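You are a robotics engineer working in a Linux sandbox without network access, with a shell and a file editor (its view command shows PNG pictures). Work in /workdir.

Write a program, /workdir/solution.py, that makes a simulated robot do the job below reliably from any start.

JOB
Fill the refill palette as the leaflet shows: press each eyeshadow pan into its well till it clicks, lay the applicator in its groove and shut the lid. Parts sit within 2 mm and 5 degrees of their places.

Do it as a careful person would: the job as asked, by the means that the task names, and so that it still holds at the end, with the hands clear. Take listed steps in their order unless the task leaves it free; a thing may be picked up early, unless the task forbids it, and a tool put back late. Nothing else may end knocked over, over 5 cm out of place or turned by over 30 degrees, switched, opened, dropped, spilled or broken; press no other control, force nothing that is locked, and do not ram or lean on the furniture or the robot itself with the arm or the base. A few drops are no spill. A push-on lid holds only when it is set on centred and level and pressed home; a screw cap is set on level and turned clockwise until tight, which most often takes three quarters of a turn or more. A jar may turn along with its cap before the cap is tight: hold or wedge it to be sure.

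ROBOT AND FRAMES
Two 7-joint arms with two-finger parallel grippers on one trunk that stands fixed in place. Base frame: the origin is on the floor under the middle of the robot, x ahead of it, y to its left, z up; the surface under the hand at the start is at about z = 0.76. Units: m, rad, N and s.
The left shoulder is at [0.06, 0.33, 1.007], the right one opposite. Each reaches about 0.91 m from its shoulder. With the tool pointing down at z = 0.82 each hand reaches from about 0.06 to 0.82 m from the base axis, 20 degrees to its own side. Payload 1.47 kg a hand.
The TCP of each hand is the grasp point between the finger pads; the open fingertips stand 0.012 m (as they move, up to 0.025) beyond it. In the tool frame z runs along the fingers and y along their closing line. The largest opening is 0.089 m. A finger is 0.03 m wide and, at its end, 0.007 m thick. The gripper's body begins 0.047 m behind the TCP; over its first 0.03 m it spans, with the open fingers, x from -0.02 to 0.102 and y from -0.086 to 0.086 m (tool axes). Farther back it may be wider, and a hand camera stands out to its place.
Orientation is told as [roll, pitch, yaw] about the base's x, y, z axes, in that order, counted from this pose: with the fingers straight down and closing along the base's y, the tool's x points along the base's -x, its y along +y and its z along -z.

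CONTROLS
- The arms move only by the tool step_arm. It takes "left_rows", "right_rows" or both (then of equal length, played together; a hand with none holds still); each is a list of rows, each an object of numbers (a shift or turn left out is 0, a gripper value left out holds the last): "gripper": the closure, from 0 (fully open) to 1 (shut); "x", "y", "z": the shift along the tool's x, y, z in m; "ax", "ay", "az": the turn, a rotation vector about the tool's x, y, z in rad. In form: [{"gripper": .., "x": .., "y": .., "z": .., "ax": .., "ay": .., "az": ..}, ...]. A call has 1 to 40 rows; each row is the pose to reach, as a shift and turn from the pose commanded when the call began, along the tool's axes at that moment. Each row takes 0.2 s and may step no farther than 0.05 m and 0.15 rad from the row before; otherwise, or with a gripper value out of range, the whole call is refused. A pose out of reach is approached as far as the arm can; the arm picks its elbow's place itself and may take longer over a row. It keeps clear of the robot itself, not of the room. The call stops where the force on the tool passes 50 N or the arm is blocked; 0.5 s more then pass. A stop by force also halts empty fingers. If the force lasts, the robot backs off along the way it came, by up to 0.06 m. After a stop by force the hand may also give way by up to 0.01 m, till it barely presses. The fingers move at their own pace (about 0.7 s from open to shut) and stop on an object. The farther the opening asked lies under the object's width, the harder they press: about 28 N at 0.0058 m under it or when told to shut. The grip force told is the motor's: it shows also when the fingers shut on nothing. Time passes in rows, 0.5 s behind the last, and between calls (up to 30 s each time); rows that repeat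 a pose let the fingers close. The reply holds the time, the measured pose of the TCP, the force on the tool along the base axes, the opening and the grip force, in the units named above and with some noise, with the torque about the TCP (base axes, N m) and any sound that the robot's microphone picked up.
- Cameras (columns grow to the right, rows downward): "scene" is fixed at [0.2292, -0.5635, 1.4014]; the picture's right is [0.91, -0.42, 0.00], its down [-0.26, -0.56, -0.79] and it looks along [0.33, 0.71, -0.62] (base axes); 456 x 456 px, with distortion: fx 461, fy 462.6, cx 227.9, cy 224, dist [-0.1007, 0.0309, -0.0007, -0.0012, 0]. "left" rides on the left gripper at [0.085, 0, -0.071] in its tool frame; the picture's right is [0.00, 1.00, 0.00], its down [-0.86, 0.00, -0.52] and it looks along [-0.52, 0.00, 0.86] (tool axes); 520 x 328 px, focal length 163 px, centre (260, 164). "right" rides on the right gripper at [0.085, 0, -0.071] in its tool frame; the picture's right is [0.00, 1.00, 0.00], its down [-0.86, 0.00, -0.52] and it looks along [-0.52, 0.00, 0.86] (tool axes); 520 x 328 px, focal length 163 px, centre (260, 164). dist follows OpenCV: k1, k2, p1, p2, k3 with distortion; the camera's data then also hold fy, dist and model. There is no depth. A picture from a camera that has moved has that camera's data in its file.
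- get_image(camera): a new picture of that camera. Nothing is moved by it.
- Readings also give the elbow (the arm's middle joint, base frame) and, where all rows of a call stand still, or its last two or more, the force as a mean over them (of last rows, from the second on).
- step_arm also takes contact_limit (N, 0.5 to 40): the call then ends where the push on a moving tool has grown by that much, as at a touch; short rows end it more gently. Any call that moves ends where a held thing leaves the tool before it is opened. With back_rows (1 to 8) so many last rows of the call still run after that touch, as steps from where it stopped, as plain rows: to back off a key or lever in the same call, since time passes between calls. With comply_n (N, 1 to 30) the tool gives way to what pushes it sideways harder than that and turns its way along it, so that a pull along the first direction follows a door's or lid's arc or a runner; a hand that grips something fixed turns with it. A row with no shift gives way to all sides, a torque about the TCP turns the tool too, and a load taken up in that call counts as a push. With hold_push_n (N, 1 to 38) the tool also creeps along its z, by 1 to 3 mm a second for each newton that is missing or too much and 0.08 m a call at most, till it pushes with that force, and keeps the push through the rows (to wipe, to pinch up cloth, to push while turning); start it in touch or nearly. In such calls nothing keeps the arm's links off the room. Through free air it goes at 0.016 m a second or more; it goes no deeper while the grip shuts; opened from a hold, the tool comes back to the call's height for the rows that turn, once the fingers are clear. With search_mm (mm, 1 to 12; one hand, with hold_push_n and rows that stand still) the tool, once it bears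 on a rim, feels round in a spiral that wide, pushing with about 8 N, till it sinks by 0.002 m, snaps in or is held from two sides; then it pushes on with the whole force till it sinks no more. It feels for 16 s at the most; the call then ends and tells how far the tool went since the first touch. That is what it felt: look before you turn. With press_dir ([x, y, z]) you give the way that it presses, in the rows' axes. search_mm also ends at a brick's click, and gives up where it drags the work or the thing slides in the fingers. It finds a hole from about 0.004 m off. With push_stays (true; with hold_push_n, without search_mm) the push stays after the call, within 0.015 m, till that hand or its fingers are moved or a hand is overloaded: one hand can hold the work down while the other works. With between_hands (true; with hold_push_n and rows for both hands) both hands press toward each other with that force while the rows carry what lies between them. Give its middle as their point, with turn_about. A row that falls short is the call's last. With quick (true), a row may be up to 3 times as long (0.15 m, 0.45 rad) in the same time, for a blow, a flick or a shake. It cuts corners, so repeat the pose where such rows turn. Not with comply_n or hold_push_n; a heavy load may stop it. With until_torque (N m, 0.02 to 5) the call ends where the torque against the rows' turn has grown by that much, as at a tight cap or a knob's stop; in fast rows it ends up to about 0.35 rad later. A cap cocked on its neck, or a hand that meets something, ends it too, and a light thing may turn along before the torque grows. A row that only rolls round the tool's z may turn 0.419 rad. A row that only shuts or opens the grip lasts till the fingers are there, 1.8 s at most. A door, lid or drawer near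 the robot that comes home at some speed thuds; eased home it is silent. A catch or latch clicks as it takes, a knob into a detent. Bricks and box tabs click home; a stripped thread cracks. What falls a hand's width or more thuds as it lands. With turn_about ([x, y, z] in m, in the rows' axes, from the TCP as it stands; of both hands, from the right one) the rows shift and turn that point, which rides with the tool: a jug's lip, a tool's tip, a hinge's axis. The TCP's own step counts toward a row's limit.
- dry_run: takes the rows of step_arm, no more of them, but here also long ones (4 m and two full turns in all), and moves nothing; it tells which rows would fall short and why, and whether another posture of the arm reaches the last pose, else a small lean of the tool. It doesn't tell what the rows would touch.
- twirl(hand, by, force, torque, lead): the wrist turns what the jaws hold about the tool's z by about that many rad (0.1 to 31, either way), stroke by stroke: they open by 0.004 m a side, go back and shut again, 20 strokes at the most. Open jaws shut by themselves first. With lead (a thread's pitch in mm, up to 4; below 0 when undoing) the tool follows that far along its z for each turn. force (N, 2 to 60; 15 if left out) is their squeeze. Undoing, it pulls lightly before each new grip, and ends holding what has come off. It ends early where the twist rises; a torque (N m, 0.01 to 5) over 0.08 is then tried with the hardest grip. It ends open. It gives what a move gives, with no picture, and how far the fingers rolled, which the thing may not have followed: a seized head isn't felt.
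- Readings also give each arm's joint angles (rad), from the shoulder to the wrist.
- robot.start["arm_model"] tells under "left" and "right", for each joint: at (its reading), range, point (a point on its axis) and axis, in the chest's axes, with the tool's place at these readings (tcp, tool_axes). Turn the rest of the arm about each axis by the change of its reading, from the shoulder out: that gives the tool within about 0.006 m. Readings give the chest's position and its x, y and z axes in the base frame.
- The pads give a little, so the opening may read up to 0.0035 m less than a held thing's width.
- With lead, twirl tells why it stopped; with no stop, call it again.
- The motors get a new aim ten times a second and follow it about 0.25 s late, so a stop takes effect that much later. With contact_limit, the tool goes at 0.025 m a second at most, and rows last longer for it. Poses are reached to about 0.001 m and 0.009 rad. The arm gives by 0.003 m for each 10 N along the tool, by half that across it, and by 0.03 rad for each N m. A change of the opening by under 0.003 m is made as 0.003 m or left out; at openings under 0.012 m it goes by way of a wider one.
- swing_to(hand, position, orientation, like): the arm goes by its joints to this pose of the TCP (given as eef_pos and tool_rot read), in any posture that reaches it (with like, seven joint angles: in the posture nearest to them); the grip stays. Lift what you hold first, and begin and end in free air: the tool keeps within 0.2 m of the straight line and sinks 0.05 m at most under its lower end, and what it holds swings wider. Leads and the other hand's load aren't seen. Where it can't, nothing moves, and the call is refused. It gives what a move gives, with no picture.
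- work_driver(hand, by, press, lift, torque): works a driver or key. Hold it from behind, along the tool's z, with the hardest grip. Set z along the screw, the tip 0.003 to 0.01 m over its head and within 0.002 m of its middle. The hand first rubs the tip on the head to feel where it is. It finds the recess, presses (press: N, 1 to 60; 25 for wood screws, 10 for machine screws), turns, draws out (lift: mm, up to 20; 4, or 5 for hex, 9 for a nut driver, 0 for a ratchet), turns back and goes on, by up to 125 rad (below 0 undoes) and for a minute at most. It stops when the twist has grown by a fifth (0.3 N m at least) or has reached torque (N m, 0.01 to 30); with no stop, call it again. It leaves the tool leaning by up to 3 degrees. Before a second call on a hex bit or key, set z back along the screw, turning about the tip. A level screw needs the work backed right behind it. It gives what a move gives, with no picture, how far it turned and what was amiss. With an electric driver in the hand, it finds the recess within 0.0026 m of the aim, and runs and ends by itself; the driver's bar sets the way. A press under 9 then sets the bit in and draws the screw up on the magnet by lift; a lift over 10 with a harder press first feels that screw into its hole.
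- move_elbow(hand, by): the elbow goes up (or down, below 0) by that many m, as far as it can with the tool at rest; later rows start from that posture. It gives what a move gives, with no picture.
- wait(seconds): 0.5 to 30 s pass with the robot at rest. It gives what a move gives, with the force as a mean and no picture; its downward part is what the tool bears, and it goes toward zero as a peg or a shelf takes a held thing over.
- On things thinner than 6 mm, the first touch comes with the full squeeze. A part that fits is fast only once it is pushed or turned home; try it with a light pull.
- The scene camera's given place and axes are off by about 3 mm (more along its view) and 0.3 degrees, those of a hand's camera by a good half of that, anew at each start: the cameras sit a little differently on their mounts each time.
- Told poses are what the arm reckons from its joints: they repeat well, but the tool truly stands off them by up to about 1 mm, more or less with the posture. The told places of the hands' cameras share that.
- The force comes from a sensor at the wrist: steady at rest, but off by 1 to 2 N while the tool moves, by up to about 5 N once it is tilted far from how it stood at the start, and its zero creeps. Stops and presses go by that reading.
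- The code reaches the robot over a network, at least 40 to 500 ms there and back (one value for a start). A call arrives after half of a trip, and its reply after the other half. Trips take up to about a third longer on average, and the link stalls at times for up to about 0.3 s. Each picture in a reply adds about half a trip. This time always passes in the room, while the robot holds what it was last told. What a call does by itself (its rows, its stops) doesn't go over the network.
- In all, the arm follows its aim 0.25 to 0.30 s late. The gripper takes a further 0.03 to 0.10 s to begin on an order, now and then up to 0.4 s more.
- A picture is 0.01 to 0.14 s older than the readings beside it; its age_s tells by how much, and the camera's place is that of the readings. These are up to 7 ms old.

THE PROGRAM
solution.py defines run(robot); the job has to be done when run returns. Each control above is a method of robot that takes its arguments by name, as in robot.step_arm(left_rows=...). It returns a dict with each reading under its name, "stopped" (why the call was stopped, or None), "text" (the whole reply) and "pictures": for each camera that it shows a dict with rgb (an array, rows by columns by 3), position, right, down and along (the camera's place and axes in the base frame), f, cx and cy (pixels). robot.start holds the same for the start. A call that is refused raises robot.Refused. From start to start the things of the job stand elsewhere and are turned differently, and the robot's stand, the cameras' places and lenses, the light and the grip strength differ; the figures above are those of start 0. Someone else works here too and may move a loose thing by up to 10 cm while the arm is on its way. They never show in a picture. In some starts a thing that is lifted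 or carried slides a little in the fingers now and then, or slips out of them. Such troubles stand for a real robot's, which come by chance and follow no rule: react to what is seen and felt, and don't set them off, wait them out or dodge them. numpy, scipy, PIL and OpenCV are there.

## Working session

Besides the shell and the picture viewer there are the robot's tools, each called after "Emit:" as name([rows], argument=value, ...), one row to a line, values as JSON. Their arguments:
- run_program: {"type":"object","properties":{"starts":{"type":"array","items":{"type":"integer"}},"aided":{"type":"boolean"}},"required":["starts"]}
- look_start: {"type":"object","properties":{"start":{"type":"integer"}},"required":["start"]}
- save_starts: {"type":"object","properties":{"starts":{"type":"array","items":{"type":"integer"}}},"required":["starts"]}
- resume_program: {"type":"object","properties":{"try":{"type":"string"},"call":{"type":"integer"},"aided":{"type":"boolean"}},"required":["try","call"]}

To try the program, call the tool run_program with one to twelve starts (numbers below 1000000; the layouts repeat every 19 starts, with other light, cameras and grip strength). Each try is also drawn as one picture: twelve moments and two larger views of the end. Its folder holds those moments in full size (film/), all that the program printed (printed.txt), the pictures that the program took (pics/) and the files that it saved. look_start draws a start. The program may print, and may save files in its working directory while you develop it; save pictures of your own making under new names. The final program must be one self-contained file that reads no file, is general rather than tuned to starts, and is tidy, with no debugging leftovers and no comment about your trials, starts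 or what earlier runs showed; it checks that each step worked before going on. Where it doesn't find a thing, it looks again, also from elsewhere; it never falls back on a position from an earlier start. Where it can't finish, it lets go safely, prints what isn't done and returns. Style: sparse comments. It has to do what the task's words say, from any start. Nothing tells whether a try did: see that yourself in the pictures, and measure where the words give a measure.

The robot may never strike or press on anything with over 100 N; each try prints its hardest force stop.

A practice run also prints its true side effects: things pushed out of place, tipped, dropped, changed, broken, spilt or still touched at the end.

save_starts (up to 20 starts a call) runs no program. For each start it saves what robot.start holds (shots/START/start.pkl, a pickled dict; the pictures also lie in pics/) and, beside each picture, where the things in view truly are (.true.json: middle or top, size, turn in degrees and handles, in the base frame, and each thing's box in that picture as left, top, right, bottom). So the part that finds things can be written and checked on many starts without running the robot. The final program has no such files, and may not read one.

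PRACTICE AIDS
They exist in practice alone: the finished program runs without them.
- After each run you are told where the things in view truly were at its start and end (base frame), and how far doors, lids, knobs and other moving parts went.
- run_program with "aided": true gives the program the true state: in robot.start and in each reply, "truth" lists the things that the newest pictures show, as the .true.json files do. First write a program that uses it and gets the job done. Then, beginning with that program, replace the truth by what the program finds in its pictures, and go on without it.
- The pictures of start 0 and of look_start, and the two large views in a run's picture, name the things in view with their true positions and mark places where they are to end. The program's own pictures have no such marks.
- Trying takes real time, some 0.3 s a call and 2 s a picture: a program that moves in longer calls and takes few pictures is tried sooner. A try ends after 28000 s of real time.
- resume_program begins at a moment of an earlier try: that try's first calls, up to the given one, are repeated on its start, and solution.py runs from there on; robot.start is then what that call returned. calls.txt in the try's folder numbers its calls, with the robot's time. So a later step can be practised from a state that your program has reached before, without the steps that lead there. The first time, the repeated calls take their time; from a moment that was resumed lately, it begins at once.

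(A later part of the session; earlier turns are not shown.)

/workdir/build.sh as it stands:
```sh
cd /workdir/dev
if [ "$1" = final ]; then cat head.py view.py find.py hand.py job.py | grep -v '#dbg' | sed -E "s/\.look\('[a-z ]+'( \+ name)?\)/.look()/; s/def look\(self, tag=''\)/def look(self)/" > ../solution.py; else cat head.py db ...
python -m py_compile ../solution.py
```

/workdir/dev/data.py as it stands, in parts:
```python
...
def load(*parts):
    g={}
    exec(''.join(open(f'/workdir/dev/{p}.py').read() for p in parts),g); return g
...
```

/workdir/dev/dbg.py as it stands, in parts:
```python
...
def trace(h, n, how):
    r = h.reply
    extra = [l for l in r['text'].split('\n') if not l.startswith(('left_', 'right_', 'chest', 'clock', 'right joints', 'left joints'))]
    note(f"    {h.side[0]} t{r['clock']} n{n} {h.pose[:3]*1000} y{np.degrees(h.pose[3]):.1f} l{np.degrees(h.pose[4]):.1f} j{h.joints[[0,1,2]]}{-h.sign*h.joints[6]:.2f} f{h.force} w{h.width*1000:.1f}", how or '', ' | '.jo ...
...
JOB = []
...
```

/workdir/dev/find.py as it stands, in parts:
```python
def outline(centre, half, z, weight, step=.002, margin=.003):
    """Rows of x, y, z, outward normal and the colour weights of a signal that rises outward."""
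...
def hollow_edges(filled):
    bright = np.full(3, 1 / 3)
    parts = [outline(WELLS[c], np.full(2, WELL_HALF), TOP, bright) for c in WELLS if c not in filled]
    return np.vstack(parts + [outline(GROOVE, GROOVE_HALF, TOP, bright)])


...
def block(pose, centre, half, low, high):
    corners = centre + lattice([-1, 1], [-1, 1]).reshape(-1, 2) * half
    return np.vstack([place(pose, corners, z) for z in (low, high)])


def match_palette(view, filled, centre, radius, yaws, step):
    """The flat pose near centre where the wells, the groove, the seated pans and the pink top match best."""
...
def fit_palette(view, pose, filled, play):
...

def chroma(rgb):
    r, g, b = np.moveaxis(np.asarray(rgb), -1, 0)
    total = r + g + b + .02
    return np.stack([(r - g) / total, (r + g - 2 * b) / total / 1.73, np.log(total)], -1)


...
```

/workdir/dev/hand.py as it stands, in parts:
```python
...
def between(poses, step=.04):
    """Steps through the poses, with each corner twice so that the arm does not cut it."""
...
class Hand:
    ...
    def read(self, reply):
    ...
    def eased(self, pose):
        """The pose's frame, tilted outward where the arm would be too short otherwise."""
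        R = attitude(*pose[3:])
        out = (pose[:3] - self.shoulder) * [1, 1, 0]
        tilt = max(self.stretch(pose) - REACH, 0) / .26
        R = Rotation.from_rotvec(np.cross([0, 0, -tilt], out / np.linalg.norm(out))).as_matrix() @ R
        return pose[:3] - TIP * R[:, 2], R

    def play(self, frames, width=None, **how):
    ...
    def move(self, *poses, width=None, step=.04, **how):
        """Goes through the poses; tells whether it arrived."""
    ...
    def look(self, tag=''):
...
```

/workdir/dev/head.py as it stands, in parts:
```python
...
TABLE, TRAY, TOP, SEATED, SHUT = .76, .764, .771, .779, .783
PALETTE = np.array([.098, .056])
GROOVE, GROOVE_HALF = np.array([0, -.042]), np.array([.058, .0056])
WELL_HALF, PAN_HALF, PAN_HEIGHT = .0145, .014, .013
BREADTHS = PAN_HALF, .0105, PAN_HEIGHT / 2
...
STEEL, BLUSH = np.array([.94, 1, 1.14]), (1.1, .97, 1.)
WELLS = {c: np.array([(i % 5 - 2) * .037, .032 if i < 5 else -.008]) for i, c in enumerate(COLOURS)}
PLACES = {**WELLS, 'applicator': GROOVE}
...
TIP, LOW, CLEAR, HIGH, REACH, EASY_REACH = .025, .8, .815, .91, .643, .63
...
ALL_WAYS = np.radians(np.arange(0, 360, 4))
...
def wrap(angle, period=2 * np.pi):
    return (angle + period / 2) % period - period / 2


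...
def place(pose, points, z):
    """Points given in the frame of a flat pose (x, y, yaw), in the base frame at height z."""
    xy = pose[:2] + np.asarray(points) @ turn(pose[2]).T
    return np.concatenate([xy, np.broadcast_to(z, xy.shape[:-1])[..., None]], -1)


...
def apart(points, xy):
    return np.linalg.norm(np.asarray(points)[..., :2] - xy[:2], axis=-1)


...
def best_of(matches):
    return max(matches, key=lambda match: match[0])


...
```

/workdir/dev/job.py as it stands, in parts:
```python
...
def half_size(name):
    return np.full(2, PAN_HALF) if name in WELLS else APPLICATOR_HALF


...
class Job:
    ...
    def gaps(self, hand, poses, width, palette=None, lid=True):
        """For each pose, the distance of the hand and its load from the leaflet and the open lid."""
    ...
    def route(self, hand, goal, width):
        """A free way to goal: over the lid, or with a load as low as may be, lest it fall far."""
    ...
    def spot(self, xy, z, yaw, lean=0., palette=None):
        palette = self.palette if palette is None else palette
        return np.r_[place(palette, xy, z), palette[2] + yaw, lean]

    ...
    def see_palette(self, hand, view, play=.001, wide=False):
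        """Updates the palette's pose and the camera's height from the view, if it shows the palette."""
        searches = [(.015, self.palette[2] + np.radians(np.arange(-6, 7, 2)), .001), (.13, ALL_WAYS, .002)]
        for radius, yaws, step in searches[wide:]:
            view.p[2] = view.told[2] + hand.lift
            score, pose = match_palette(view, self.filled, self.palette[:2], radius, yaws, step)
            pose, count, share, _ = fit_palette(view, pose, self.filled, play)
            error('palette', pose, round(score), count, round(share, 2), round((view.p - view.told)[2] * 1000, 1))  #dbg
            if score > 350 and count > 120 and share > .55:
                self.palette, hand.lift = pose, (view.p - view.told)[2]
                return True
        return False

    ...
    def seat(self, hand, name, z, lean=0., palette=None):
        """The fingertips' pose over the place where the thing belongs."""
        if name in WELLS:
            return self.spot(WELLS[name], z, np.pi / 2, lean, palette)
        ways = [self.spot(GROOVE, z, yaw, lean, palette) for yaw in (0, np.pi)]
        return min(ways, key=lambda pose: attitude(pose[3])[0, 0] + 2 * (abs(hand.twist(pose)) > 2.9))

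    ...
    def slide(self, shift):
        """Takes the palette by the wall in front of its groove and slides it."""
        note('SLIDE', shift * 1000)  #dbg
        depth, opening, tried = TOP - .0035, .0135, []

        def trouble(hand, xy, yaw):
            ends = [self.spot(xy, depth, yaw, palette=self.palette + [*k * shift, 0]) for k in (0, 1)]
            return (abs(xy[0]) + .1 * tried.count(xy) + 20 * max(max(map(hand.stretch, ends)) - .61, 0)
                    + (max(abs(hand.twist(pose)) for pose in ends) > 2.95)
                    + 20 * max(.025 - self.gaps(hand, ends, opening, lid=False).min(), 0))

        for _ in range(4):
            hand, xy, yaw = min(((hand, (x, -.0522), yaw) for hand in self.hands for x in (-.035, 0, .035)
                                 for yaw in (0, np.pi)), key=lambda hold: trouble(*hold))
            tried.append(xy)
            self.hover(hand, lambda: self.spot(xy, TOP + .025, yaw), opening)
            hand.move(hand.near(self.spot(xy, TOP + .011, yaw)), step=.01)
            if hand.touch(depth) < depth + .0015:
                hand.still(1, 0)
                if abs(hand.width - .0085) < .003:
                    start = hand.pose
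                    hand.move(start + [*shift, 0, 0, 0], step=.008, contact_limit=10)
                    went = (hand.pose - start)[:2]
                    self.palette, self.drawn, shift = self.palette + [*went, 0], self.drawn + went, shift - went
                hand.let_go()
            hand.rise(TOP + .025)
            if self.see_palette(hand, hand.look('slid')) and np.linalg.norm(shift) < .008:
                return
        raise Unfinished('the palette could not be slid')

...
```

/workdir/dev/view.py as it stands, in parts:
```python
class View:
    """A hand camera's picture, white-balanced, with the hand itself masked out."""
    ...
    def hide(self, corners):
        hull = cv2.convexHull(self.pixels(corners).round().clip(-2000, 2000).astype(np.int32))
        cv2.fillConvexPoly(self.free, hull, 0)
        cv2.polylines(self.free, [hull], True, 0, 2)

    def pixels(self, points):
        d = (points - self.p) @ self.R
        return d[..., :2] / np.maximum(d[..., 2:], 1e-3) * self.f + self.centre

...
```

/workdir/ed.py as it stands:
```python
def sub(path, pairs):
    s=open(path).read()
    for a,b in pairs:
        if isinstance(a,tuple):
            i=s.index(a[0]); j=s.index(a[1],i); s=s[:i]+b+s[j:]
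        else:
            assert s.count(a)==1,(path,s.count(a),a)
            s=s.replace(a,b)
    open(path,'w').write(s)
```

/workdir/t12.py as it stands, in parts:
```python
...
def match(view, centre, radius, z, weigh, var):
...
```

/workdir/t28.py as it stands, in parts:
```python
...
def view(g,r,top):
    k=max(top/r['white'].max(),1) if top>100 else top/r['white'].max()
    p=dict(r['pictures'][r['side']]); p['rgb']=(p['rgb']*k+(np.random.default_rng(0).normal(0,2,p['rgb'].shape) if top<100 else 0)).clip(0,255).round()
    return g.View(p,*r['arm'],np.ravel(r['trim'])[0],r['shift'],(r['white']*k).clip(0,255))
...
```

View /workdir/v/b.png

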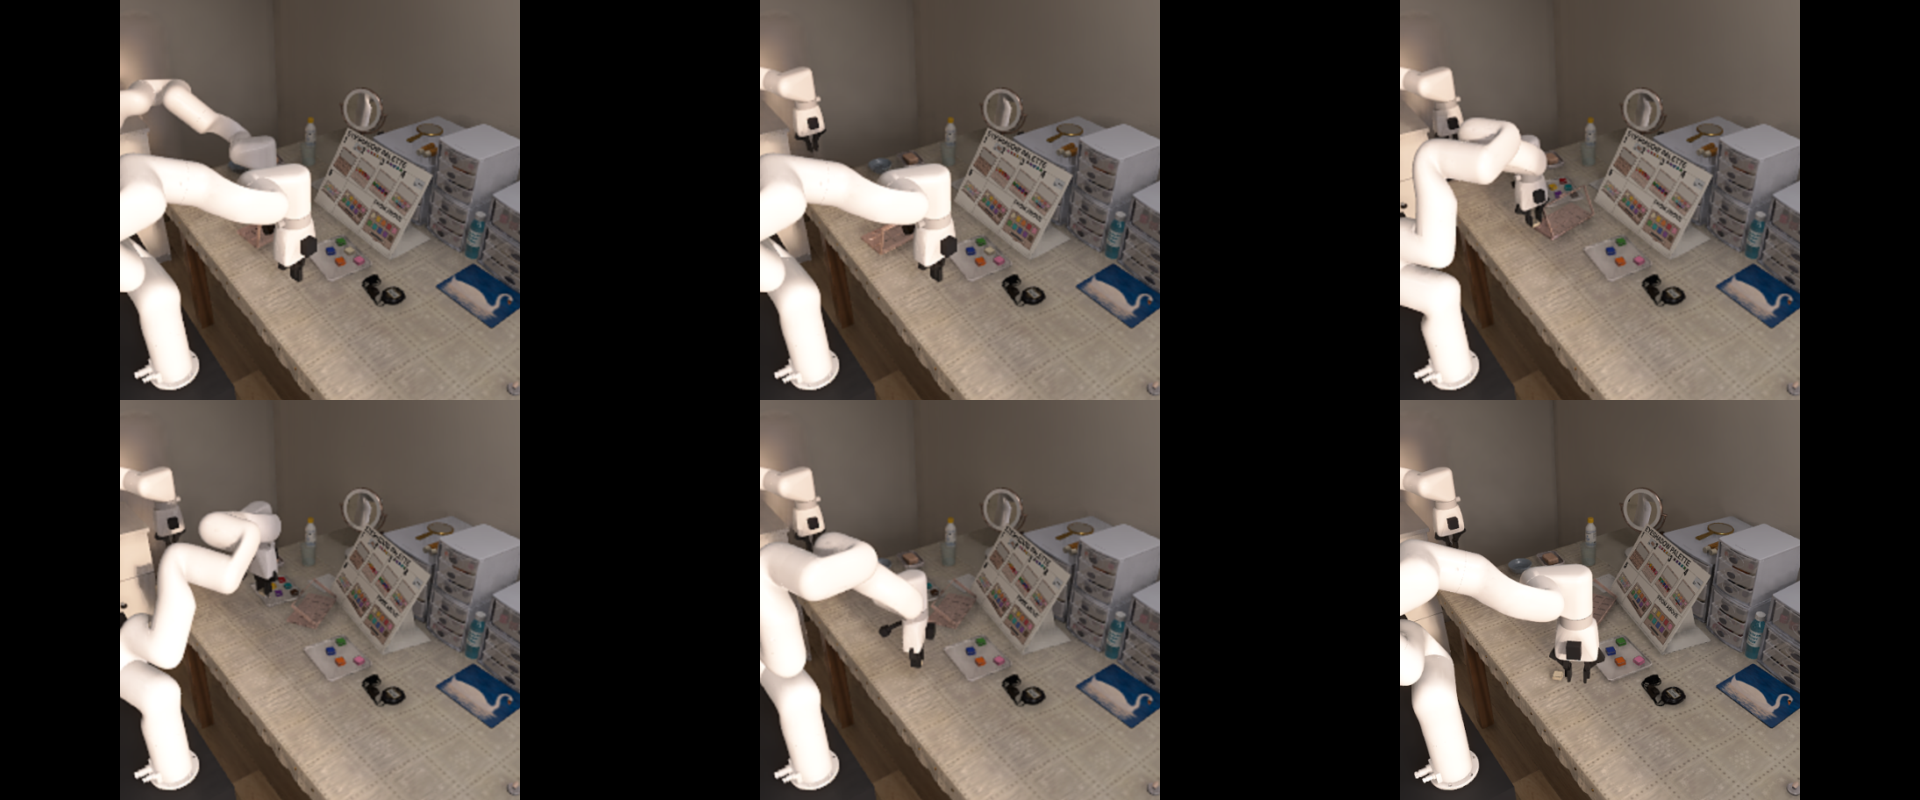

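```bash
cd /workdir && python - <<'E'
import json,glob,numpy as np
for f in sorted(glob.glob('runs/050_start5003/pics/*.json'))[7:]:
    j=json.load(open(f)); 
    if 'position' in j:
        R=np.c_[j['right'],j['down'],j['along']]
        print(f[-16:],np.round(j['position'],3),np.round(np.degrees(np.arctan2(j['right'][1],j['right'][0]))))
E
grep -E "TRUTH refill|SLIDE|ROUTE|^==" runs/051_start5003/trace.txt | head -20 | cut -c1-150; cat dev/dbg.py
```

```text
cs/020_left.json [0.581 0.017 1.005] 84.0
s/026_right.json [5.800e-01 1.000e-03 1.005e+00] 97.0
cs/030_left.json [0.733 0.057 0.892] -94.0
cs/034_left.json [0.578 0.017 1.006] 84.0
cs/038_left.json [0.669 0.095 0.891] -84.0
cs/047_left.json [0.605 0.095 0.893] -84.0
s/051_right.json [ 0.693 -0.149  0.906] 0.0
s/059_right.json [0.592 0.096 0.889] 7.0
s/062_right.json [0.463 0.017 1.006] 105.0
s/064_right.json [0.449 0.065 1.006] 105.0
s/066_right.json [ 0.475 -0.031  1.006] 105.0
s/069_right.json [0.436 0.114 1.005] 105.0
s/071_right.json [ 0.488 -0.079  1.006] 105.0
== cream
SLIDE [-60.   0.]
  TRUTH refill palette [0.644, 0.011, 0.765] -> [0.584, 0.011, 0.765] 176.0 0 
  TRUTH refill palette lid [0.638, -0.069, 0.823] -> [0.578, -0.069, 0.823] None None 105.0
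  ROUTE 0.83 2
== yellow
  ROUTE 0.8 0
== orange
  ROUTE 0.83 2
== red
  ROUTE 0.8 0
== pink
  ROUTE 0.83 2
== green
  ROUTE 0.815 2
== teal
  ROUTE 0.8 0
== blue
  ROUTE 0.83 2
== purple

import pickle, traceback
LOG, TRUE, OUT = [], {}, []
np.set_printoptions(precision=1, suppress=True, linewidth=200)
def note(*a): OUT.append(' '.join(map(str, a)))
def trace(h, n, how):
    r = h.reply
    extra = [l for l in r['text'].split('\n') if not l.startswith(('left_', 'right_', 'chest', 'clock', 'right joints', 'left joints'))]
    note(f"    {h.side[0]} t{r['clock']} n{n} {h.pose[:3]*1000} y{np.degrees(h.pose[3]):.1f} l{np.degrees(h.pose[4]):.1f} j{h.joints[[0,1,2]]}{-h.sign*h.joints[6]:.2f} f{h.force} w{h.width*1000:.1f}", how or '', ' | '.join(extra)[:260])
def keep(tag, h, r, view):
    r = dict(r); r.update(arm=(h.p, h.R, h.width), side=h.side, trim=h.lift, shift=view.side, white=view.white, filled=list(JOB[0].filled), pal=JOB[0].palette, load=h.load, leaflet=JOB[0].leaflet)
    LOG.append((tag, r)); note(f'  look {len(LOG)-1} {tag} side {view.side*1000:.1f}')
    for t in r.get('truth', []):
        n = t['name']
        if 'centre' not in t or not ('eyeshadow' in n or 'refill' in n): continue
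        o = TRUE.get(n)
        if n.split()[0] in JOB[0].filled and o and abs(o['centre'][2] - t['centre'][2]) < .002: o = None
        if o and (np.linalg.norm(np.subtract(o['centre'], t['centre'])) > .004 or o.get('now') != t.get('now')) and (h.load is None or np.linalg.norm(t['centre'] - h.pose[:3]) > .02) and np.linalg.norm(np.subtract(o['centre'], t['centre'])[:2]) + abs(o['centre'][2] - t['centre'][2]) * (o['centre'][2] < .785) + ('lid' in n) > .004: note('  TRUTH', n, o['centre'], '->', t['centre'], t.get('yaw'), t.get('tilt'), t.get('now', ''))
        TRUE[n] = t
def error(name, pose, *more):
    t = TRUE.get({'palette': 'refill palette', 'applicator': 'eyeshadow applicator'}.get(name, name + ' eyeshadow pan'))
    per = {'palette': 360, 'applicator': 180}.get(name, 90)
    note('  found', name, pose * [1000, 1000, 57.3], 'err', t and np.r_[(pose[:2] - t['centre'][:2]) * 1000, wrap(np.degrees(pose[2]) - t['yaw'], per)], *more)
def seat(name):
    t, p = TRUE.get('eyeshadow applicator' if name == 'applicator' else name + ' eyeshadow pan'), TRUE.get('refill palette')
    if t and p: note('  SEAT', name, (local(np.r_[p['centre'][:2], np.radians(p['yaw'])], t['centre']) - WELLS.get(name, GROOVE)) * 1000, t['centre'][2], t.get('tilt'))
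JOB = []
def dump():
    with open('log.pkl', 'wb') as f: pickle.dump(LOG, f)
    with open('trace.txt', 'w') as f: f.write('\n'.join(OUT) + '\n')

def inhand(hand, name, held):
    t = truth_of(name)
    if t: note('  INHAND', name, ((t['centre'] - hand.pose[:3]) @ hand.R - held - [0, 0, .0065 if name in WELLS else .0044]) * 1000, 'tilt', t.get('tilt'))
def truth_of(name): return TRUE.get({'palette': 'refill palette', 'applicator': 'eyeshadow applicator'}.get(name, name + ' eyeshadow pan'))
```

```bash
cd /workdir && cat > solution.py <<'E'
def run(robot):
    s = robot.start
    print({k: v for k, v in s.items() if k.startswith('right_') or k in ('stopped', 'clock')})
    for cam in ('scene', 'right'):
        r = robot.get_image(camera=cam)
        print([(t['name'], t.get('centre'), t.get('yaw'), t.get('now')) for t in r['truth'] if 'palette' in t['name']])
E
```

```text
(no output)
```

Emit:
resume_program(try="050_start5003", call=41, aided=true)

```text
start 5003: the program ran to its end; ended at 117 s after 2 calls; force stops 0; side effects: ey cream is still touched; picture: runs/052_start5003/film.png
truly, at the start (base frame, m): refill palette middle [0.644, 0.011, 0.765], turned 176.0 degrees; eyeshadow applicator middle [0.644, 0.229, 0.775], turned -99.0 degrees; cream eyeshadow pan middle [0.696, -0.235, 0.77], turned -92.0 degrees; yellow eyeshadow pan middle [0.694, 0.251, 0.77], turned -89.0 degrees; orange eyeshadow pan middle [0.639, -0.26, 0.77], turned -99.0 degrees; red eyeshadow pan middle [0.751, 0.267, 0.77], turned -110.0 degrees; pink eyeshadow pan middle [0.691, -0.29, 0.77], turned -85.0 degrees; green eyeshadow pan middle [0.702, -0.18, 0.77], turned -99.0 degrees; teal eyeshadow pan middle [0.742, 0.212, 0.77], turned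 -103.0 degrees; blue eyeshadow pan middle [0.646, -0.2, 0.77], turned -106.0 degrees; purple eyeshadow pan middle [0.684, 0.192, 0.77], turned -110.0 degrees; brown eyeshadow pan middle [0.733, 0.158, 0.77], turned -96.0 degrees; refill palette lid middle [0.638, -0.069, 0.823], turned to 105.0 degrees (shut 0.0, open 105.0); right refill tray middle [0.648, -0.23, 0.765], turned -96.0 degrees; little powder bowl middle [0.66, 0.46, 0.776], turned -90.0 degrees; stopwatch lanyard middle [0.633, -0.389, 0.763]
truly, at the end (base frame, m): refill palette middle [0.491, 0.03, 0.765], turned -173.0 degrees; eyeshadow applicator middle [0.644, 0.229, 0.775], turned -99.0 degrees; cream eyeshadow pan middle [0.695, -0.235, 0.771], turned -92.0 degrees; yellow eyeshadow pan middle [0.694, 0.251, 0.77], turned -89.0 degrees; orange eyeshadow pan middle [0.639, -0.26, 0.77], turned -99.0 degrees; red eyeshadow pan middle [0.751, 0.267, 0.77], turned -110.0 degrees; pink eyeshadow pan middle [0.691, -0.29, 0.77], turned -85.0 degrees; green eyeshadow pan middle [0.702, -0.18, 0.77], turned -99.0 degrees; teal eyeshadow pan middle [0.742, 0.212, 0.77], turned -103.0 degrees; blue eyeshadow pan middle [0.646, -0.2, 0.77], turned -106.0 degrees; purple eyeshadow pan middle [0.684, 0.192, 0.77], turned -110.0 degrees; brown eyeshadow pan middle [0.733, 0.158, 0.77], turned -96.0 degrees; right refill tray middle [0.648, -0.23, 0.765], turned -96.0 degrees; knotted lanyard hank middle [0.668, -0.382, 0.767], turned -98.0 degrees; stopwatch lanyard middle [0.633, -0.389, 0.763]; whistle middle [0.639, -0.416, 0.769], turned -100.0 degrees
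truly, parts that move: refill palette lid turns from 0 (shut) to 105 (open) degrees: 105 at the start, 103.2 to 105 on the way, 103.6 at the end
{'stopped': None, 'clock': 116.0, 'right_eef_pos': [0.6954, -0.2365, 0.796], 'right_tool_rot': [0.0, 0.002, -1.613], 'right_contact_force': [-0.1, 0.3, 0.8], 'right_mean force': [-0.15, 0.3, 0.61], 'right_torque': [-0.04, -0.01, 0.0], 'right_gripper_width': 0.0282, 'right_gripper_force': 28.1, 'right_joint angles': [0.229, 0.778, -0.112, 1.417, 0.099, 0.951, -1.438], 'right_elbow': [0.2979, -0.281, 1.179]}
[('refill palette', [0.491, 0.03, 0.765], -173.0, None)]
[('refill palette', [0.491, 0.03, 0.765], -173.0, None)]
```

Emit:
resume_program(try="050_start5003", call=42, aided=true)

```text
start 5003: the program ran to its end; ended at 126 s after 2 calls; force stops 0; side effects: ey cream is still touched; ey lid is still touched; picture: runs/053_start5003/film.png
truly, at the start (base frame, m): refill palette middle [0.644, 0.011, 0.765], turned 176.0 degrees; eyeshadow applicator middle [0.644, 0.229, 0.775], turned -99.0 degrees; cream eyeshadow pan middle [0.696, -0.235, 0.77], turned -92.0 degrees; yellow eyeshadow pan middle [0.694, 0.251, 0.77], turned -89.0 degrees; orange eyeshadow pan middle [0.639, -0.26, 0.77], turned -99.0 degrees; red eyeshadow pan middle [0.751, 0.267, 0.77], turned -110.0 degrees; pink eyeshadow pan middle [0.691, -0.29, 0.77], turned -85.0 degrees; green eyeshadow pan middle [0.702, -0.18, 0.77], turned -99.0 degrees; teal eyeshadow pan middle [0.742, 0.212, 0.77], turned -103.0 degrees; blue eyeshadow pan middle [0.646, -0.2, 0.77], turned -106.0 degrees; purple eyeshadow pan middle [0.684, 0.192, 0.77], turned -110.0 degrees; brown eyeshadow pan middle [0.733, 0.158, 0.77],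 turned -96.0 degrees; refill palette lid middle [0.638, -0.069, 0.823], turned to 105.0 degrees (shut 0.0, open 105.0); right refill tray middle [0.648, -0.23, 0.765], turned -96.0 degrees; little powder bowl middle [0.66, 0.46, 0.776], turned -90.0 degrees; stopwatch lanyard middle [0.633, -0.389, 0.763]
truly, at the end (base frame, m): refill palette middle [0.61, 0.043, 0.765], turned -169.0 degrees; eyeshadow applicator middle [0.644, 0.229, 0.775], turned -99.0 degrees; cream eyeshadow pan middle [0.482, 0.005, 0.829], turned -85.0 degrees; yellow eyeshadow pan middle [0.694, 0.251, 0.77], turned -89.0 degrees; orange eyeshadow pan middle [0.639, -0.26, 0.77], turned -99.0 degrees; red eyeshadow pan middle [0.751, 0.267, 0.77], turned -110.0 degrees; pink eyeshadow pan middle [0.691, -0.29, 0.77], turned -85.0 degrees; green eyeshadow pan middle [0.702, -0.18, 0.77], turned -99.0 degrees; teal eyeshadow pan middle [0.742, 0.212, 0.77], turned -103.0 degrees; blue eyeshadow pan middle [0.646, -0.2, 0.77], turned -106.0 degrees; purple eyeshadow pan middle [0.684, 0.192, 0.77], turned -110.0 degrees; brown eyeshadow pan middle [0.733, 0.158, 0.77], turned -96.0 degrees; refill palette lid middle [0.618, 0.003, 0.826], turned to 64.4 degrees (shut 0.0, open 105.0); right refill tray middle [0.648, -0.23, 0.765], turned -96.0 degrees; left refill tray middle [0.695, 0.22, 0.765], turned -99.0 degrees; little powder bowl middle [0.66, 0.46, 0.776], turned -90.0 degrees
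truly, parts that move: refill palette lid turns from 0 (shut) to 105 (open) degrees: 105 at the start, 64.4 to 105 on the way, 64.4 at the end
{'stopped': None, 'clock': 124.8, 'right_eef_pos': [0.4823, 0.0037, 0.8546], 'right_tool_rot': [0.007, -0.002, -1.485], 'right_contact_force': [-1.2, 0.1, 2.0], 'right_torque': [-0.04, -0.06, 0.0], 'right_gripper_width': 0.0282, 'right_gripper_force': 28.3, 'right_joint angles': [0.632, 0.351, 0.042, 1.925, -0.026, 0.86, -0.969], 'right_elbow': [0.1801, -0.24, 1.264]}
[('refill palette', [0.61, 0.043, 0.765], -169.0, None), ('refill palette lid', [0.618, 0.003, 0.826], None, 64.4)]
[('refill palette', [0.61, 0.043, 0.765], -169.0, None), ('refill palette lid', [0.618, 0.003, 0.826], None, 64.4)]
```

```bash
cd /workdir && grep leaflet runs/051_start5003/trace.txt | head -3; cat > dev/x8.py <<'E'


def run(robot):
    job = Job(robot)
    JOB.append(job)
    import pickle
    job.leaflet = LEAF
    job.palette = np.array([.491, .03, np.radians(-173)])
    left, hand = job.hands
    left.parked = True
    hand.load = block(np.zeros(3), 0, half_size('cream'), TIP, TIP + PAN_HEIGHT) + [0, 0, -.006]
    goal = job.seat(hand, 'cream', TOP + .024)
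    way = job.route(hand, goal, hand.width)
    print(np.array([hand.pose, *way]) * [1000, 1000, 1000, 57.3, 57.3])
    steps = between([hand.pose, *way], .022)
    print(len(steps), job.gaps(hand, steps, hand.width) * 1000)
    for k in range(1, len(steps), 4):
        hand.play([hand.eased(p) for p in steps[k:k + 4]])
        r = robot.get_image(camera='scene')
        print(k, hand.pose * [1000, 1000, 1000, 57.3, 57.3], hand.force, [(t.get('centre'), t.get('yaw'), t.get('now')) for t in r['truth'] if 'palette' in t['name']])
E
python - <<'E'
import pickle
L=pickle.load(open('/workdir/runs/051_start5003/log.pkl','rb'))
f,a=L[-1][1]['leaflet']
open('/workdir/v/leaf.py','w').write(f'\nLEAF = [np.array({f.tolist()}), np.array({a.tolist()})]\n')
print(f)
E
sh build.sh; cat v/leaf.py dev/x8.py >> solution.py
```

```text
leaflet 162.10381143540144 [ 779. -136.  760.]
[ 0.779 -0.136  0.76 ]
```

Emit:
resume_program(try="050_start5003", call=41, aided=true)

```text
start 5003: the program ran to its end; ended at 130 s after 14 calls; force stops 0; side effects: ey cream is still touched; picture: runs/054_start5003/film.png
truly, at the start (base frame, m): refill palette middle [0.644, 0.011, 0.765], turned 176.0 degrees; eyeshadow applicator middle [0.644, 0.229, 0.775], turned -99.0 degrees; cream eyeshadow pan middle [0.696, -0.235, 0.77], turned -92.0 degrees; yellow eyeshadow pan middle [0.694, 0.251, 0.77], turned -89.0 degrees; orange eyeshadow pan middle [0.639, -0.26, 0.77], turned -99.0 degrees; red eyeshadow pan middle [0.751, 0.267, 0.77], turned -110.0 degrees; pink eyeshadow pan middle [0.691, -0.29, 0.77], turned -85.0 degrees; green eyeshadow pan middle [0.702, -0.18, 0.77], turned -99.0 degrees; teal eyeshadow pan middle [0.742, 0.212, 0.77], turned -103.0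 degrees; blue eyeshadow pan middle [0.646, -0.2, 0.77], turned -106.0 degrees; purple eyeshadow pan middle [0.684, 0.192, 0.77], turned -110.0 degrees; brown eyeshadow pan middle [0.733, 0.158, 0.77], turned -96.0 degrees; refill palette lid middle [0.638, -0.069, 0.823], turned to 105.0 degrees (shut 0.0, open 105.0); right refill tray middle [0.648, -0.23, 0.765], turned -96.0 degrees; little powder bowl middle [0.66, 0.46, 0.776], turned -90.0 degrees; stopwatch lanyard middle [0.633, -0.389, 0.763]
truly, at the end (base frame, m): refill palette middle [0.491, 0.03, 0.765], turned -173.0 degrees; eyeshadow applicator middle [0.644, 0.229, 0.775], turned -99.0 degrees; cream eyeshadow pan middle [0.568, 0.008, 0.795], turned -83.0 degrees; yellow eyeshadow pan middle [0.694, 0.251, 0.77], turned -89.0 degrees; orange eyeshadow pan middle [0.639, -0.26, 0.77], turned -99.0 degrees; red eyeshadow pan middle [0.751, 0.267, 0.77], turned -110.0 degrees; pink eyeshadow pan middle [0.691, -0.29, 0.77], turned -85.0 degrees; green eyeshadow pan middle [0.702, -0.18, 0.77], turned -99.0 degrees; teal eyeshadow pan middle [0.742, 0.212, 0.77], turned -103.0 degrees; blue eyeshadow pan middle [0.646, -0.2, 0.77], turned -106.0 degrees; purple eyeshadow pan middle [0.684, 0.192, 0.77], turned -110.0 degrees; brown eyeshadow pan middle [0.733, 0.158, 0.77], turned -96.0 degrees; refill palette lid middle [0.5, -0.048, 0.824], turned to 103.6 degrees (shut 0.0, open 105.0); left refill tray middle [0.695, 0.22, 0.765], turned -99.0 degrees; right refill tray middle [0.648, -0.23, 0.765], turned -96.0 degrees; leaflet middle [0.873, -0.126, 0.893], turned -90.0 degrees
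truly, parts that move: refill palette lid turns from 0 (shut) to 105 (open) degrees: 105 at the start, 103.6 to 105 on the way, 103.6 at the end
[[ 695.4 -236.5  771.   -92.4   -0.1]
 [ 695.4 -236.5  815.   -92.4   -0.1]
 [ 673.1  -58.5  815.   -89.6   -0.1]
 [ 662.2   30.9  815.   -85.8   -0. ]
 [ 568.3    7.3  815.   -83.     0. ]
 [ 568.3    7.3  795.   -83.     0. ]]
28 [61.1 69.7 79.7 79.7 81.9 84.1 78.  70.8 67.3 58.9 42.2 28.1 19.4 19.4 18.2 21.1 30.2 42.8 57.1 57.1 44.1 32.4 24.1 21.7 19.2 19.2 14.1 14.1]
1 [ 693.5 -216.3  814.9  -92.4   -0.2] [-0.2  0.2 -0.6] [([0.491, 0.03, 0.765], -173.0, None)]
5 [ 682.7 -137.6  814.5  -91.    -0.1] [0.2 0.3 0.3] [([0.491, 0.03, 0.765], -173.0, None), ([0.5, -0.048, 0.824], None, 103.6)]
9 [672.2 -58.2 814.  -89.3   0. ] [ 0.1  0.4 -0.4] [([0.491, 0.03, 0.765], -173.0, None), ([0.5, -0.048, 0.824], None, 103.6)]
13 [666.8  -4.8 816.4 -87.6   0.2] [-0.1  0.1 -0.1] [([0.491, 0.03, 0.765], -173.0, None), ([0.5, -0.048, 0.824], None, 103.6)]
17 [643.8  25.4 814.1 -85.1  -0.3] [0.2 0.4 0.4] [([0.491, 0.03, 0.765], -173.0, None), ([0.5, -0.048, 0.824], None, 103.6)]
21 [567.8   7.4 815.  -82.9   0.4] [-0.2 -0.2 -0.2] [([0.491, 0.03, 0.765], -173.0, None), ([0.5, -0.048, 0.824], None, 103.6)]
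25 [568.7   7.3 795.7 -82.9  -0. ] [0.  0.5 0.3] [([0.491, 0.03, 0.765], -173.0, None), ([0.5, -0.048, 0.824], None, 103.6)]
```

```bash
cd /workdir && sh build.sh && cat > off.py <<'E'
import json, glob, cv2, numpy as np
from solution import *
import solution as S
def load(d, n, width, white=None):
    f = glob.glob(f'runs/{d}/pics/{n:03d}_[lr]*.png')[0]
    j = json.load(open(f[:-3] + 'json'))
    j['rgb'] = cv2.imread(f)[..., ::-1].copy()
    C = np.c_[j['right'], j['down'], j['along']]
    T = np.array([[0, 1, 0], [-.856, 0, -.517], [-.517, 0, .856]]).T
    R = C @ T.T
    p = np.array(j['position']) - R @ [.085, 0, -.071]
    if 'f' not in j: j['f'] = j['fx']
    return View(j, p, R, width, white=white)
def show(v, pose, filled=(), tag=''):
    im = (v.rgb * v.white).clip(0, 255).astype(np.uint8)[..., ::-1].copy()
    for u in v.pixels(place(pose, hollow_edges(filled)[:, :2], TOP)): cv2.circle(im, tuple(int(round(k)) for k in u), 0, (0, 255, 0))
    for u in v.pixels(place(pose, outline(np.zeros(2), PALETTE, TOP, (0, 0, 0))[:, :2], TOP)): cv2.circle(im, tuple(int(round(k)) for k in u), 0, (255, 0, 0))
    cv2.putText(im, tag, (3, 14), 0, .5, (0, 0, 255), 1)
    return im
E
cat > t40.py <<'E'
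from off import *
d='050_start5003'
white=load(d,10,0).white
pal=np.array([.644,.011,np.radians(176)]); ims=[]
for n,w,wide,shift in ((20,0,1,0),(30,.0135,0,0),(34,.0135,1,0),(38,.0135,0,0),(47,.0135,0,-.064)):
    v=load(d,n,w,white); pal=pal+[shift,0,0]
    for radius,yaws,step in [(.015, pal[2] + np.radians(np.arange(-6, 7, 2)), .001), (.13, ALL_WAYS, .002)][wide:]:
        v.p[2]=v.told[2]
        score,pose=match_palette(v,[],pal[:2],radius,yaws,step)
        pose,count,share,_=fit_palette(v,pose,[],.001)
        print(n,radius,pose*[1000,1000,57.3],round(score),count,round(share,2))
        ims.append(show(v,pose,tag=f'{n} {radius}'))
        if score>350 and count>120 and share>.55: pal=pose; break
while len(ims)%3: ims.append(ims[0]*0)
cv2.imwrite('v/a.png',np.vstack([np.hstack(ims[i:i+3]) for i in range(0,len(ims),3)]))
E
python t40.py
```

```text
20 0.13 [645.3   8.8 176. ] 764 675 0.89
30 0.015 [636.   11.4 176.1] 125 96 0.17
30 0.13 [556.8  29.2 185.3] 253 241 0.91
34 0.13 [589.6  31.1 186.5] 505 426 0.63
38 0.015 [585.5  34.7 186.6] 454 375 0.64
47 0.015 [525.8  35.4 186.7] 475 387 0.64
```

View /workdir/v/a.png

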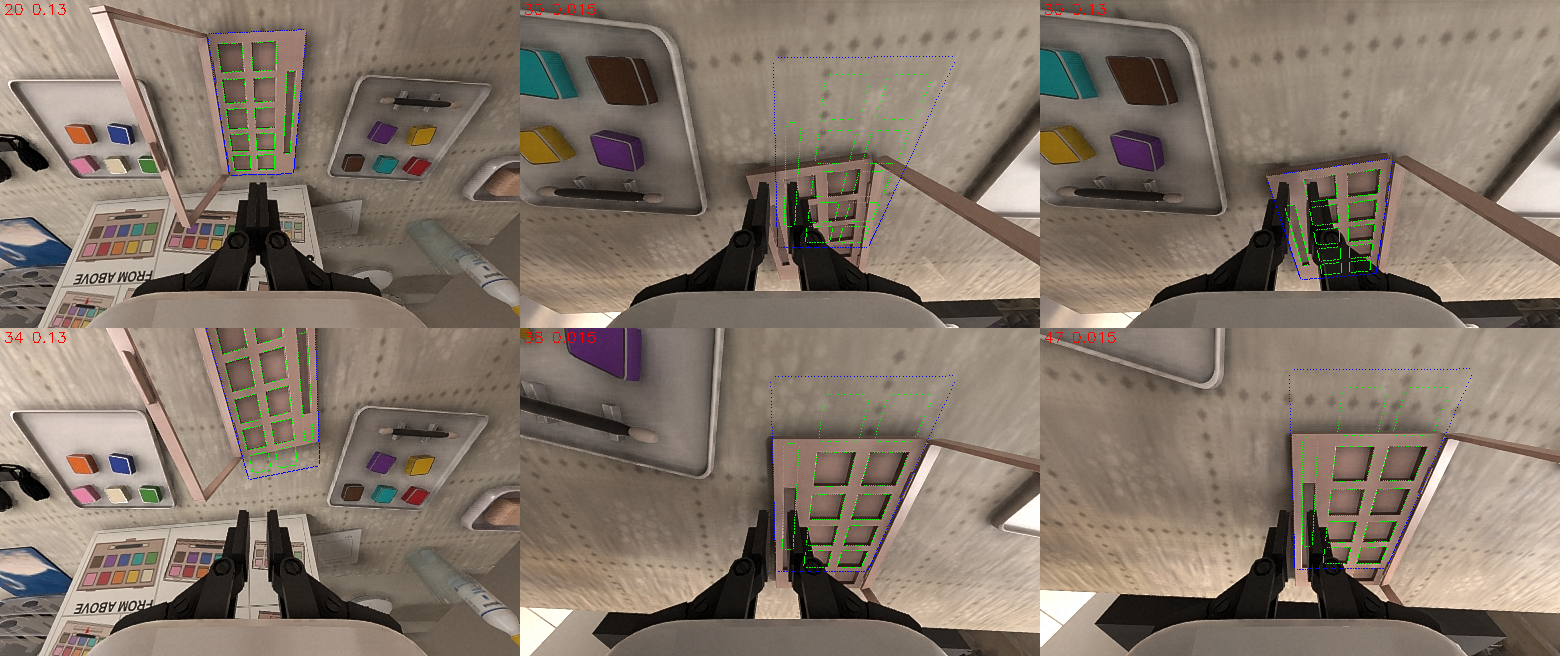

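```bash
cd /workdir && cat > t41.py <<'E'
import glob,re,numpy as np
sh=[];n=0
for f in sorted(glob.glob('runs/0[2-5]*/trace.txt')):
    last=None;slid=False;stage='survey';tag='';out=[];route=''
    for l in open(f):
        if l.startswith('=='): stage=l[3:].strip()
        if l.startswith('SLIDE'): slid=True
        if 'ROUTE' in l: route=l.strip()[6:]
        if l.startswith('  look'): tag=' '.join(l.split()[2:3]); 
        m=re.match(r'  found palette \[(.*?)\] err (None|\[.*?\]) (-?\d+) (\d+) ([\d.]+)',l)
        if m:
            p=np.array(m[1].split(),float); sc,c,s=int(m[3]),int(m[4]),float(m[5])
            if sc>350 and c>120 and s>.55:
                sh.append(s)
                if last is not None and np.linalg.norm(p[:2]-last[:2])>20 and tag!='slid': out.append(f'{stage}/{tag} d{(p-last)[:2].round()} s{s} r{route}')
                last=p
    n+=1
    if out: print(f[5:-10],out[:3],open(f[:-9]+'printed.txt').read()[-30:].strip())
sh=np.array(sh);print(n,len(sh),np.percentile(sh,[0,.1,1,5,25,50,75]))
E
python t41.py | cut -c1-210
```

```text
021_start62 ['cream/hover d[-57.  30.] s0.92 r'] are in, and the lid is shut.
021_start63 ['cream/hover d[-24. -54.] s0.94 r'] are in, and the lid is shut.
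024_start42 ['orange/inspect d[-36. 102.] s0.77 r0.8 0', 'orange/inspect d[-11.  91.] s0.85 r0.8 0', 'orange/inspect d[-16.  47.] s0.79 r0.8 0'] , brown pan, applicator, lid.
047_start122 ['cream/inspect d[-57.   7.] s0.9 r'] are in, and the lid is shut.
93 2379 [0.76    0.77378 0.82    0.86    0.9     0.93    0.96   ]
```

```bash
cd /workdir && python - <<'E'
from ed import sub
sub('dev/head.py', [("WELL_HALF, PAN_HALF, PAN_HEIGHT = .0145, .014, .013", "WELL_HALF, PITCH, PAN_HALF, PAN_HEIGHT = .0145, .037, .014, .013"),
 ("np.array([(i % 5 - 2) * .037, .032", "np.array([(i % 5 - 2) * PITCH, .032")])
sub('dev/find.py', [("""def chroma(rgb):""", '''def settle_palette(view, pose, filled, play):
    """The best fit among the poses that lay the same wells over each other, if the first is in doubt."""
    height, fits = view.p[2], []
    rows = WELLS['cream'][1] + WELLS['green'][1]
    for x, (y, yaw) in ((x, way) for way in ((0, 0), (rows, np.pi)) for x in np.array([0, -1, 1, -2, 2]) * PITCH):
        view.p[2] = height
        fitted, count, share, _ = fit_palette(view, np.r_[place(pose, (x, y), 0)[:2], pose[2] + yaw], filled, play)
        fits.append((count * share, fitted, count, share, view.p[2]))
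        if not .35 < fits[0][3] < .85:
            break
    _, pose, count, share, view.p[2] = best_of(fits)
    return pose, count, share


def chroma(rgb):''')])
sub('dev/job.py', [("""            pose, count, share, _ = fit_palette(view, pose, self.filled, play)
""", """            pose, count, share = settle_palette(view, pose, self.filled, play)
"""),
("if score > 350 and count > 120 and share > .55:", "if score > 350 and count > 120 and share > .68:"),
("""        depth, opening, tried = TOP - .0035, .0135, []

        def trouble(hand, xy, yaw):
            ends = [self.spot(xy, depth, yaw, palette=self.palette + [*k * shift, 0]) for k in (0, 1)]
""", """        depth, opening, tried = TOP - .0035, .0135, []
        goal, self.drawn = self.palette[:2] + shift, self.drawn + shift

        def trouble(hand, xy, yaw):
            ends = [self.spot(xy, depth, yaw, palette=np.r_[end, self.palette[2]]) for end in (self.palette[:2], goal)]
"""),
("""                    hand.move(start + [*shift, 0, 0, 0], step=.008, contact_limit=10)
                    went = (hand.pose - start)[:2]
                    self.palette, self.drawn, shift = self.palette + [*went, 0], self.drawn + went, shift - went
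""", """                    hand.move(start + [*goal - self.palette[:2], 0, 0, 0], step=.008, contact_limit=10)
                    self.palette = self.palette + [*(hand.pose - start)[:2], 0]
"""),
("hand.look('slid')) and np.linalg.norm(shift) < .008:", "hand.look('slid')) and apart(self.palette, goal) < .01:")])
E
sh build.sh; sed -i 's/pose,count,share,_=fit_palette(v,pose,\[\],.001)/pose,count,share=settle_palette(v,pose,[],.001)/; s/share>.55/share>.68/' t40.py; time python t40.py; cat t31.py | head -30
```

```text
20 0.13 [645.3   8.8 176. ] 764 675 0.89
30 0.015 [636.   11.4 176.1] 125 96 0.17
30 0.13 [556.8  29.2 185.3] 253 241 0.91
34 0.13 [552.8  26.9 186.5] 505 422 0.81
38 0.015 [548.7  30.4 186.7] 478 411 0.88
47 0.015 [488.7  30.9 186.6] 501 427 0.91
import sys; sys.argv[1:]=['find']
from t28 import *
G=GS[0]; g=types.SimpleNamespace(**G); np.set_printoptions(precision=1,suppress=True)
n=0
for d in sorted(glob.glob('runs/036_*')+glob.glob('runs/046_start256')+glob.glob('runs/03[345]_*')):
    try: L=pickle.load(open(d+'/log.pkl','rb'))
    except Exception: continue
    T={}; out=[]
    for k,(tag,r) in enumerate(L):
        T.update(tru(r))
        if not tag.startswith('over'): continue
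        p,R,w=r['arm']; cam=np.array(r['pictures'][r['side']]['position'])
        if g.box_distance(g.local(r['pal'],cam),-g.PALETTE,g.PALETTE)>.01: continue
        j=g.Job.__new__(g.Job); j.palette,j.filled=r['pal'],r['filled']; h=types.SimpleNamespace(lift=np.ravel(r['trim'])[0])
        ok=j.see_palette(h,mk(G,r)); t=T.get('refill palette')
        ref=np.array(t['centre'][:2]) if t else r['pal'][:2]
        out.append('%d:%s%s%.1f'%(k,'' if ok else 'X',(j.palette[:2]-ref)*1000,(h.lift-np.ravel(r['trim'])[0])*1000))
    print(d,' '.join(out[:12]))
real	0m4.812s
user	0m4.540s
sys	0m0.276s
```

```bash
cd /workdir && nproc; cat > t42.py <<'E'
import os; os.environ['OMP_NUM_THREADS']='1'; os.environ['OPENBLAS_NUM_THREADS']='1'
import glob,pickle,types,sys,numpy as np,cv2
from multiprocessing import Pool
from solution import *
cv2.setNumThreads(1)
def mk(r):
    v=View(r['pictures'][r['side']],*r['arm'],np.ravel(r['trim'])[0],r['shift'],r['white'])
    if r['load'] is not None: v.hide(r['arm'][0]+r['load']@r['arm'][1].T)
    return v
def one(d):
    try: L=pickle.load(open(d+'/log.pkl','rb'))
    except Exception: return []
    out=[];rng=np.random.default_rng(1)
    for k,(tag,r) in enumerate(L[:-1]):
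        if tag.split()[0] not in ('hover','inspect','slid','seated') or r['pal'] is None: continue
        if len(r['filled'])>2 and rng.random()>.2: continue
        ref=L[k+1][1]['pal']
        if tag=='hover' and L[k+1][0]=='inspect' or tag=='slid' and L[k+1][0]=='hover' and 0: continue
        for kind in ('same','alias'):
            j=Job.__new__(Job); j.filled=r['filled']; h=types.SimpleNamespace(lift=np.ravel(r['trim'])[0])
            j.palette=r['pal'] if kind=='same' else np.r_[place(ref,(rng.choice([-1,1])*PITCH,0),0)[:2],ref[2]]
            ok=j.see_palette(h,mk(r),.006 if tag=='inspect' else .001,wide=tag=='inspect' and kind=='same')
            e=apart(j.palette,ref); a=abs(wrap(j.palette[2]-ref[2]))
            out.append((d,k,tag,kind,len(r['filled']),'miss' if not ok else 'ok' if e<.004 and a<.05 else 'BAD %.0f %.0f'%(e*1000,a*57)))
    return out
if __name__=='__main__':
    ds=sorted(glob.glob('runs/04[3-8]_*')+glob.glob('runs/051_*')+glob.glob('runs/03[3-6]_*'))
    R=sum(Pool(os.cpu_count()).map(one,ds,1),[])
    from collections import Counter
    print(len(ds),Counter((r[3],r[5][:4]) for r in R))
    for r in [r for r in R if r[5]!='ok' and (r[3]=='same' or r[5]!='miss')][:40]: print(r)
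E
time python t42.py
```

```text
2
30 Counter({('same', 'ok'): 304, ('alias', 'ok'): 296, ('alias', 'BAD '): 35, ('same', 'BAD '): 27})
('runs/036_start101', 6, 'hover', 'same', 0, 'BAD 60 0')
('runs/036_start101', 6, 'hover', 'alias', 0, 'BAD 60 0')
('runs/036_start101', 7, 'slid', 'alias', 0, 'BAD 37 0')
('runs/036_start102', 6, 'hover', 'same', 0, 'BAD 60 0')
('runs/036_start102', 6, 'hover', 'alias', 0, 'BAD 60 0')
('runs/036_start103', 6, 'hover', 'same', 0, 'BAD 30 0')
('runs/036_start103', 6, 'hover', 'alias', 0, 'BAD 30 0')
('runs/036_start104', 6, 'hover', 'same', 0, 'BAD 50 0')
('runs/036_start104', 6, 'hover', 'alias', 0, 'BAD 50 0')
('runs/036_start104', 7, 'slid', 'alias', 0, 'BAD 37 0')
('runs/043_start200', 6, 'hover', 'same', 0, 'BAD 70 0')
('runs/043_start200', 6, 'hover', 'alias', 0, 'BAD 70 0')
('runs/043_start200', 7, 'slid', 'alias', 0, 'BAD 37 0')
('runs/043_start216', 16, 'hover', 'same', 0, 'BAD 41 0')
('runs/043_start216', 16, 'hover', 'alias', 0, 'BAD 41 0')
('runs/043_start216', 17, 'slid', 'alias', 0, 'BAD 37 0')
('runs/043_start256', 6, 'hover', 'same', 0, 'BAD 50 0')
('runs/043_start256', 6, 'hover', 'alias', 0, 'BAD 50 0')
('runs/046_start216', 6, 'hover', 'same', 0, 'BAD 51 0')
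('runs/046_start216', 6, 'hover', 'alias', 0, 'BAD 51 0')
('runs/046_start256', 6, 'hover', 'same', 0, 'BAD 50 0')
('runs/046_start256', 6, 'hover', 'alias', 0, 'BAD 50 0')
('runs/046_start261', 6, 'hover', 'same', 0, 'BAD 60 0')
('runs/046_start261', 6, 'hover', 'alias', 0, 'BAD 60 0')
('runs/046_start261', 7, 'slid', 'alias', 0, 'BAD 37 0')
('runs/046_start275', 7, 'slid', 'alias', 0, 'BAD 37 0')
('runs/046_start275', 8, 'hover', 'same', 0, 'BAD 50 0')
('runs/046_start275', 8, 'hover', 'alias', 0, 'BAD 50 0')
('runs/046_start280', 6, 'hover', 'same', 0, 'BAD 71 0')
('runs/046_start280', 6, 'hover', 'alias', 0, 'BAD 71 0')
('runs/046_start289', 6, 'hover', 'same', 0, 'BAD 160 0')
('runs/046_start289', 6, 'hover', 'alias', 0, 'BAD 160 0')
('runs/046_start289', 7, 'slid', 'alias', 0, 'BAD 37 0')
('runs/047_start115', 14, 'hover', 'same', 1, 'BAD 40 0')
('runs/047_start115', 14, 'hover', 'alias', 1, 'BAD 40 0')
('runs/047_start115', 65, 'hover', 'same', 6, 'BAD 41 0')
('runs/047_start115', 65, 'hover', 'alias', 6, 'BAD 41 0')
('runs/047_start116', 23, 'hover', 'same', 1, 'BAD 51 0')
('runs/047_start116', 23, 'hover', 'alias', 1, 'BAD 51 0')
('runs/047_start121', 10, 'hover', 'same', 0, 'BAD 40 0')
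real	3m26.499s
user	6m25.771s
sys	0m7.982s
```

```bash
cd /workdir && cat > t43.py <<'E'
from t42 import *
ims=[]
import off
for d,k in (('036_start101',7),('036_start104',7),('043_start200',7),('043_start216',17),('046_start261',7),('046_start289',7)):
    L=pickle.load(open(f'runs/{d}/log.pkl','rb')); r=L[k][1]; ref=L[k+1][1]['pal']; o=[]
    for x in (-1,0,1):
        v=mk(r); p=np.r_[place(ref,(x*PITCH,0),0)[:2],ref[2]]
        sc,_=match_palette(v,r['filled'],p[:2],.004,[p[2]],.001)
        _,c,s,_=fit_palette(v,p,r['filled'],.001); o.append((x,round(sc),int(c),round(float(s),2)))
    print(d,o); ims.append(off.show(v,ref,r['filled']))
cv2.imwrite('v/a.png',np.vstack([np.hstack(ims[i:i+3]) for i in range(0,len(ims),3)]))
E
python t43.py
```

```text
036_start101 [(-1, 547, 498, 0.81), (0, 615, 561, 0.96), (1, 430, 389, 0.88)]
036_start104 [(-1, 562, 495, 0.8), (0, 647, 579, 0.99), (1, 461, 394, 0.9)]
043_start200 [(-1, 526, 460, 0.75), (0, 605, 544, 0.94), (1, 417, 364, 0.87)]
043_start216 [(-1, 504, 487, 0.79), (0, 641, 591, 0.92), (1, 525, 474, 0.86)]
046_start261 [(-1, 537, 474, 0.76), (0, 599, 558, 0.94), (1, 410, 386, 0.86)]
046_start289 [(-1, 535, 485, 0.82), (0, 667, 608, 0.98), (1, 530, 486, 0.9)]
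```

```bash
cd /workdir && python - <<'E'
from ed import sub
sub('dev/find.py', [(('def settle_palette(', 'def chroma('), '''def settle_palette(view, pose, filled, play):
    """The best fit among the poses that lay wells over wells: shifted along the rows, or turned round."""
    height, fits = view.p[2], []
    for y, yaw in ((0, 0), (WELLS['cream'][1] + WELLS['green'][1], np.pi)):
        for xy in place(pose, [(k * PITCH, y) for k in (0, -1, 1, -2, 2)], 0)[:, :2]:
            view.p[2] = height
            fitted, count, share, _ = fit_palette(view, np.r_[xy, pose[2] + yaw], filled, play)
            fits.append((count * share, fitted, count, share, view.p[2]))
    _, pose, count, share, view.p[2] = best_of(fits)
    return pose, count, share


''')])
sub('t42.py', [("L[k+1][0]=='inspect' or tag=='slid' and L[k+1][0]=='hover' and 0", "L[k+1][0] in ('inspect','slid')"),
("sorted(glob.glob('runs/04[3-8]_*')+glob.glob('runs/051_*')+glob.glob('runs/03[3-6]_*'))", "sorted(glob.glob('runs/04[3-8]_*')+glob.glob('runs/051_*')+glob.glob('runs/03[3-6]_*'))"),
("rng.random()>.2","rng.random()>.25")])
E
sh build.sh; time python t40.py; time timeout 570 python t42.py
```

```text
20 0.13 [645.3   8.8 176. ] 764 675 0.89
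30 0.015 [632.9 -15.3 357.3] 125 136 0.21
30 0.13 [556.8  29.2 185.3] 253 241 0.91
34 0.13 [552.8  26.9 186.5] 505 422 0.81
38 0.015 [548.7  30.4 186.7] 478 411 0.88
47 0.015 [488.7  30.9 186.6] 501 427 0.91
30 Counter({('same', 'ok'): 315, ('alias', 'ok'): 315})
real	0m7.374s
user	0m7.253s
sys	0m0.250s

real	4m41.978s
user	8m57.715s
sys	0m6.040s
```

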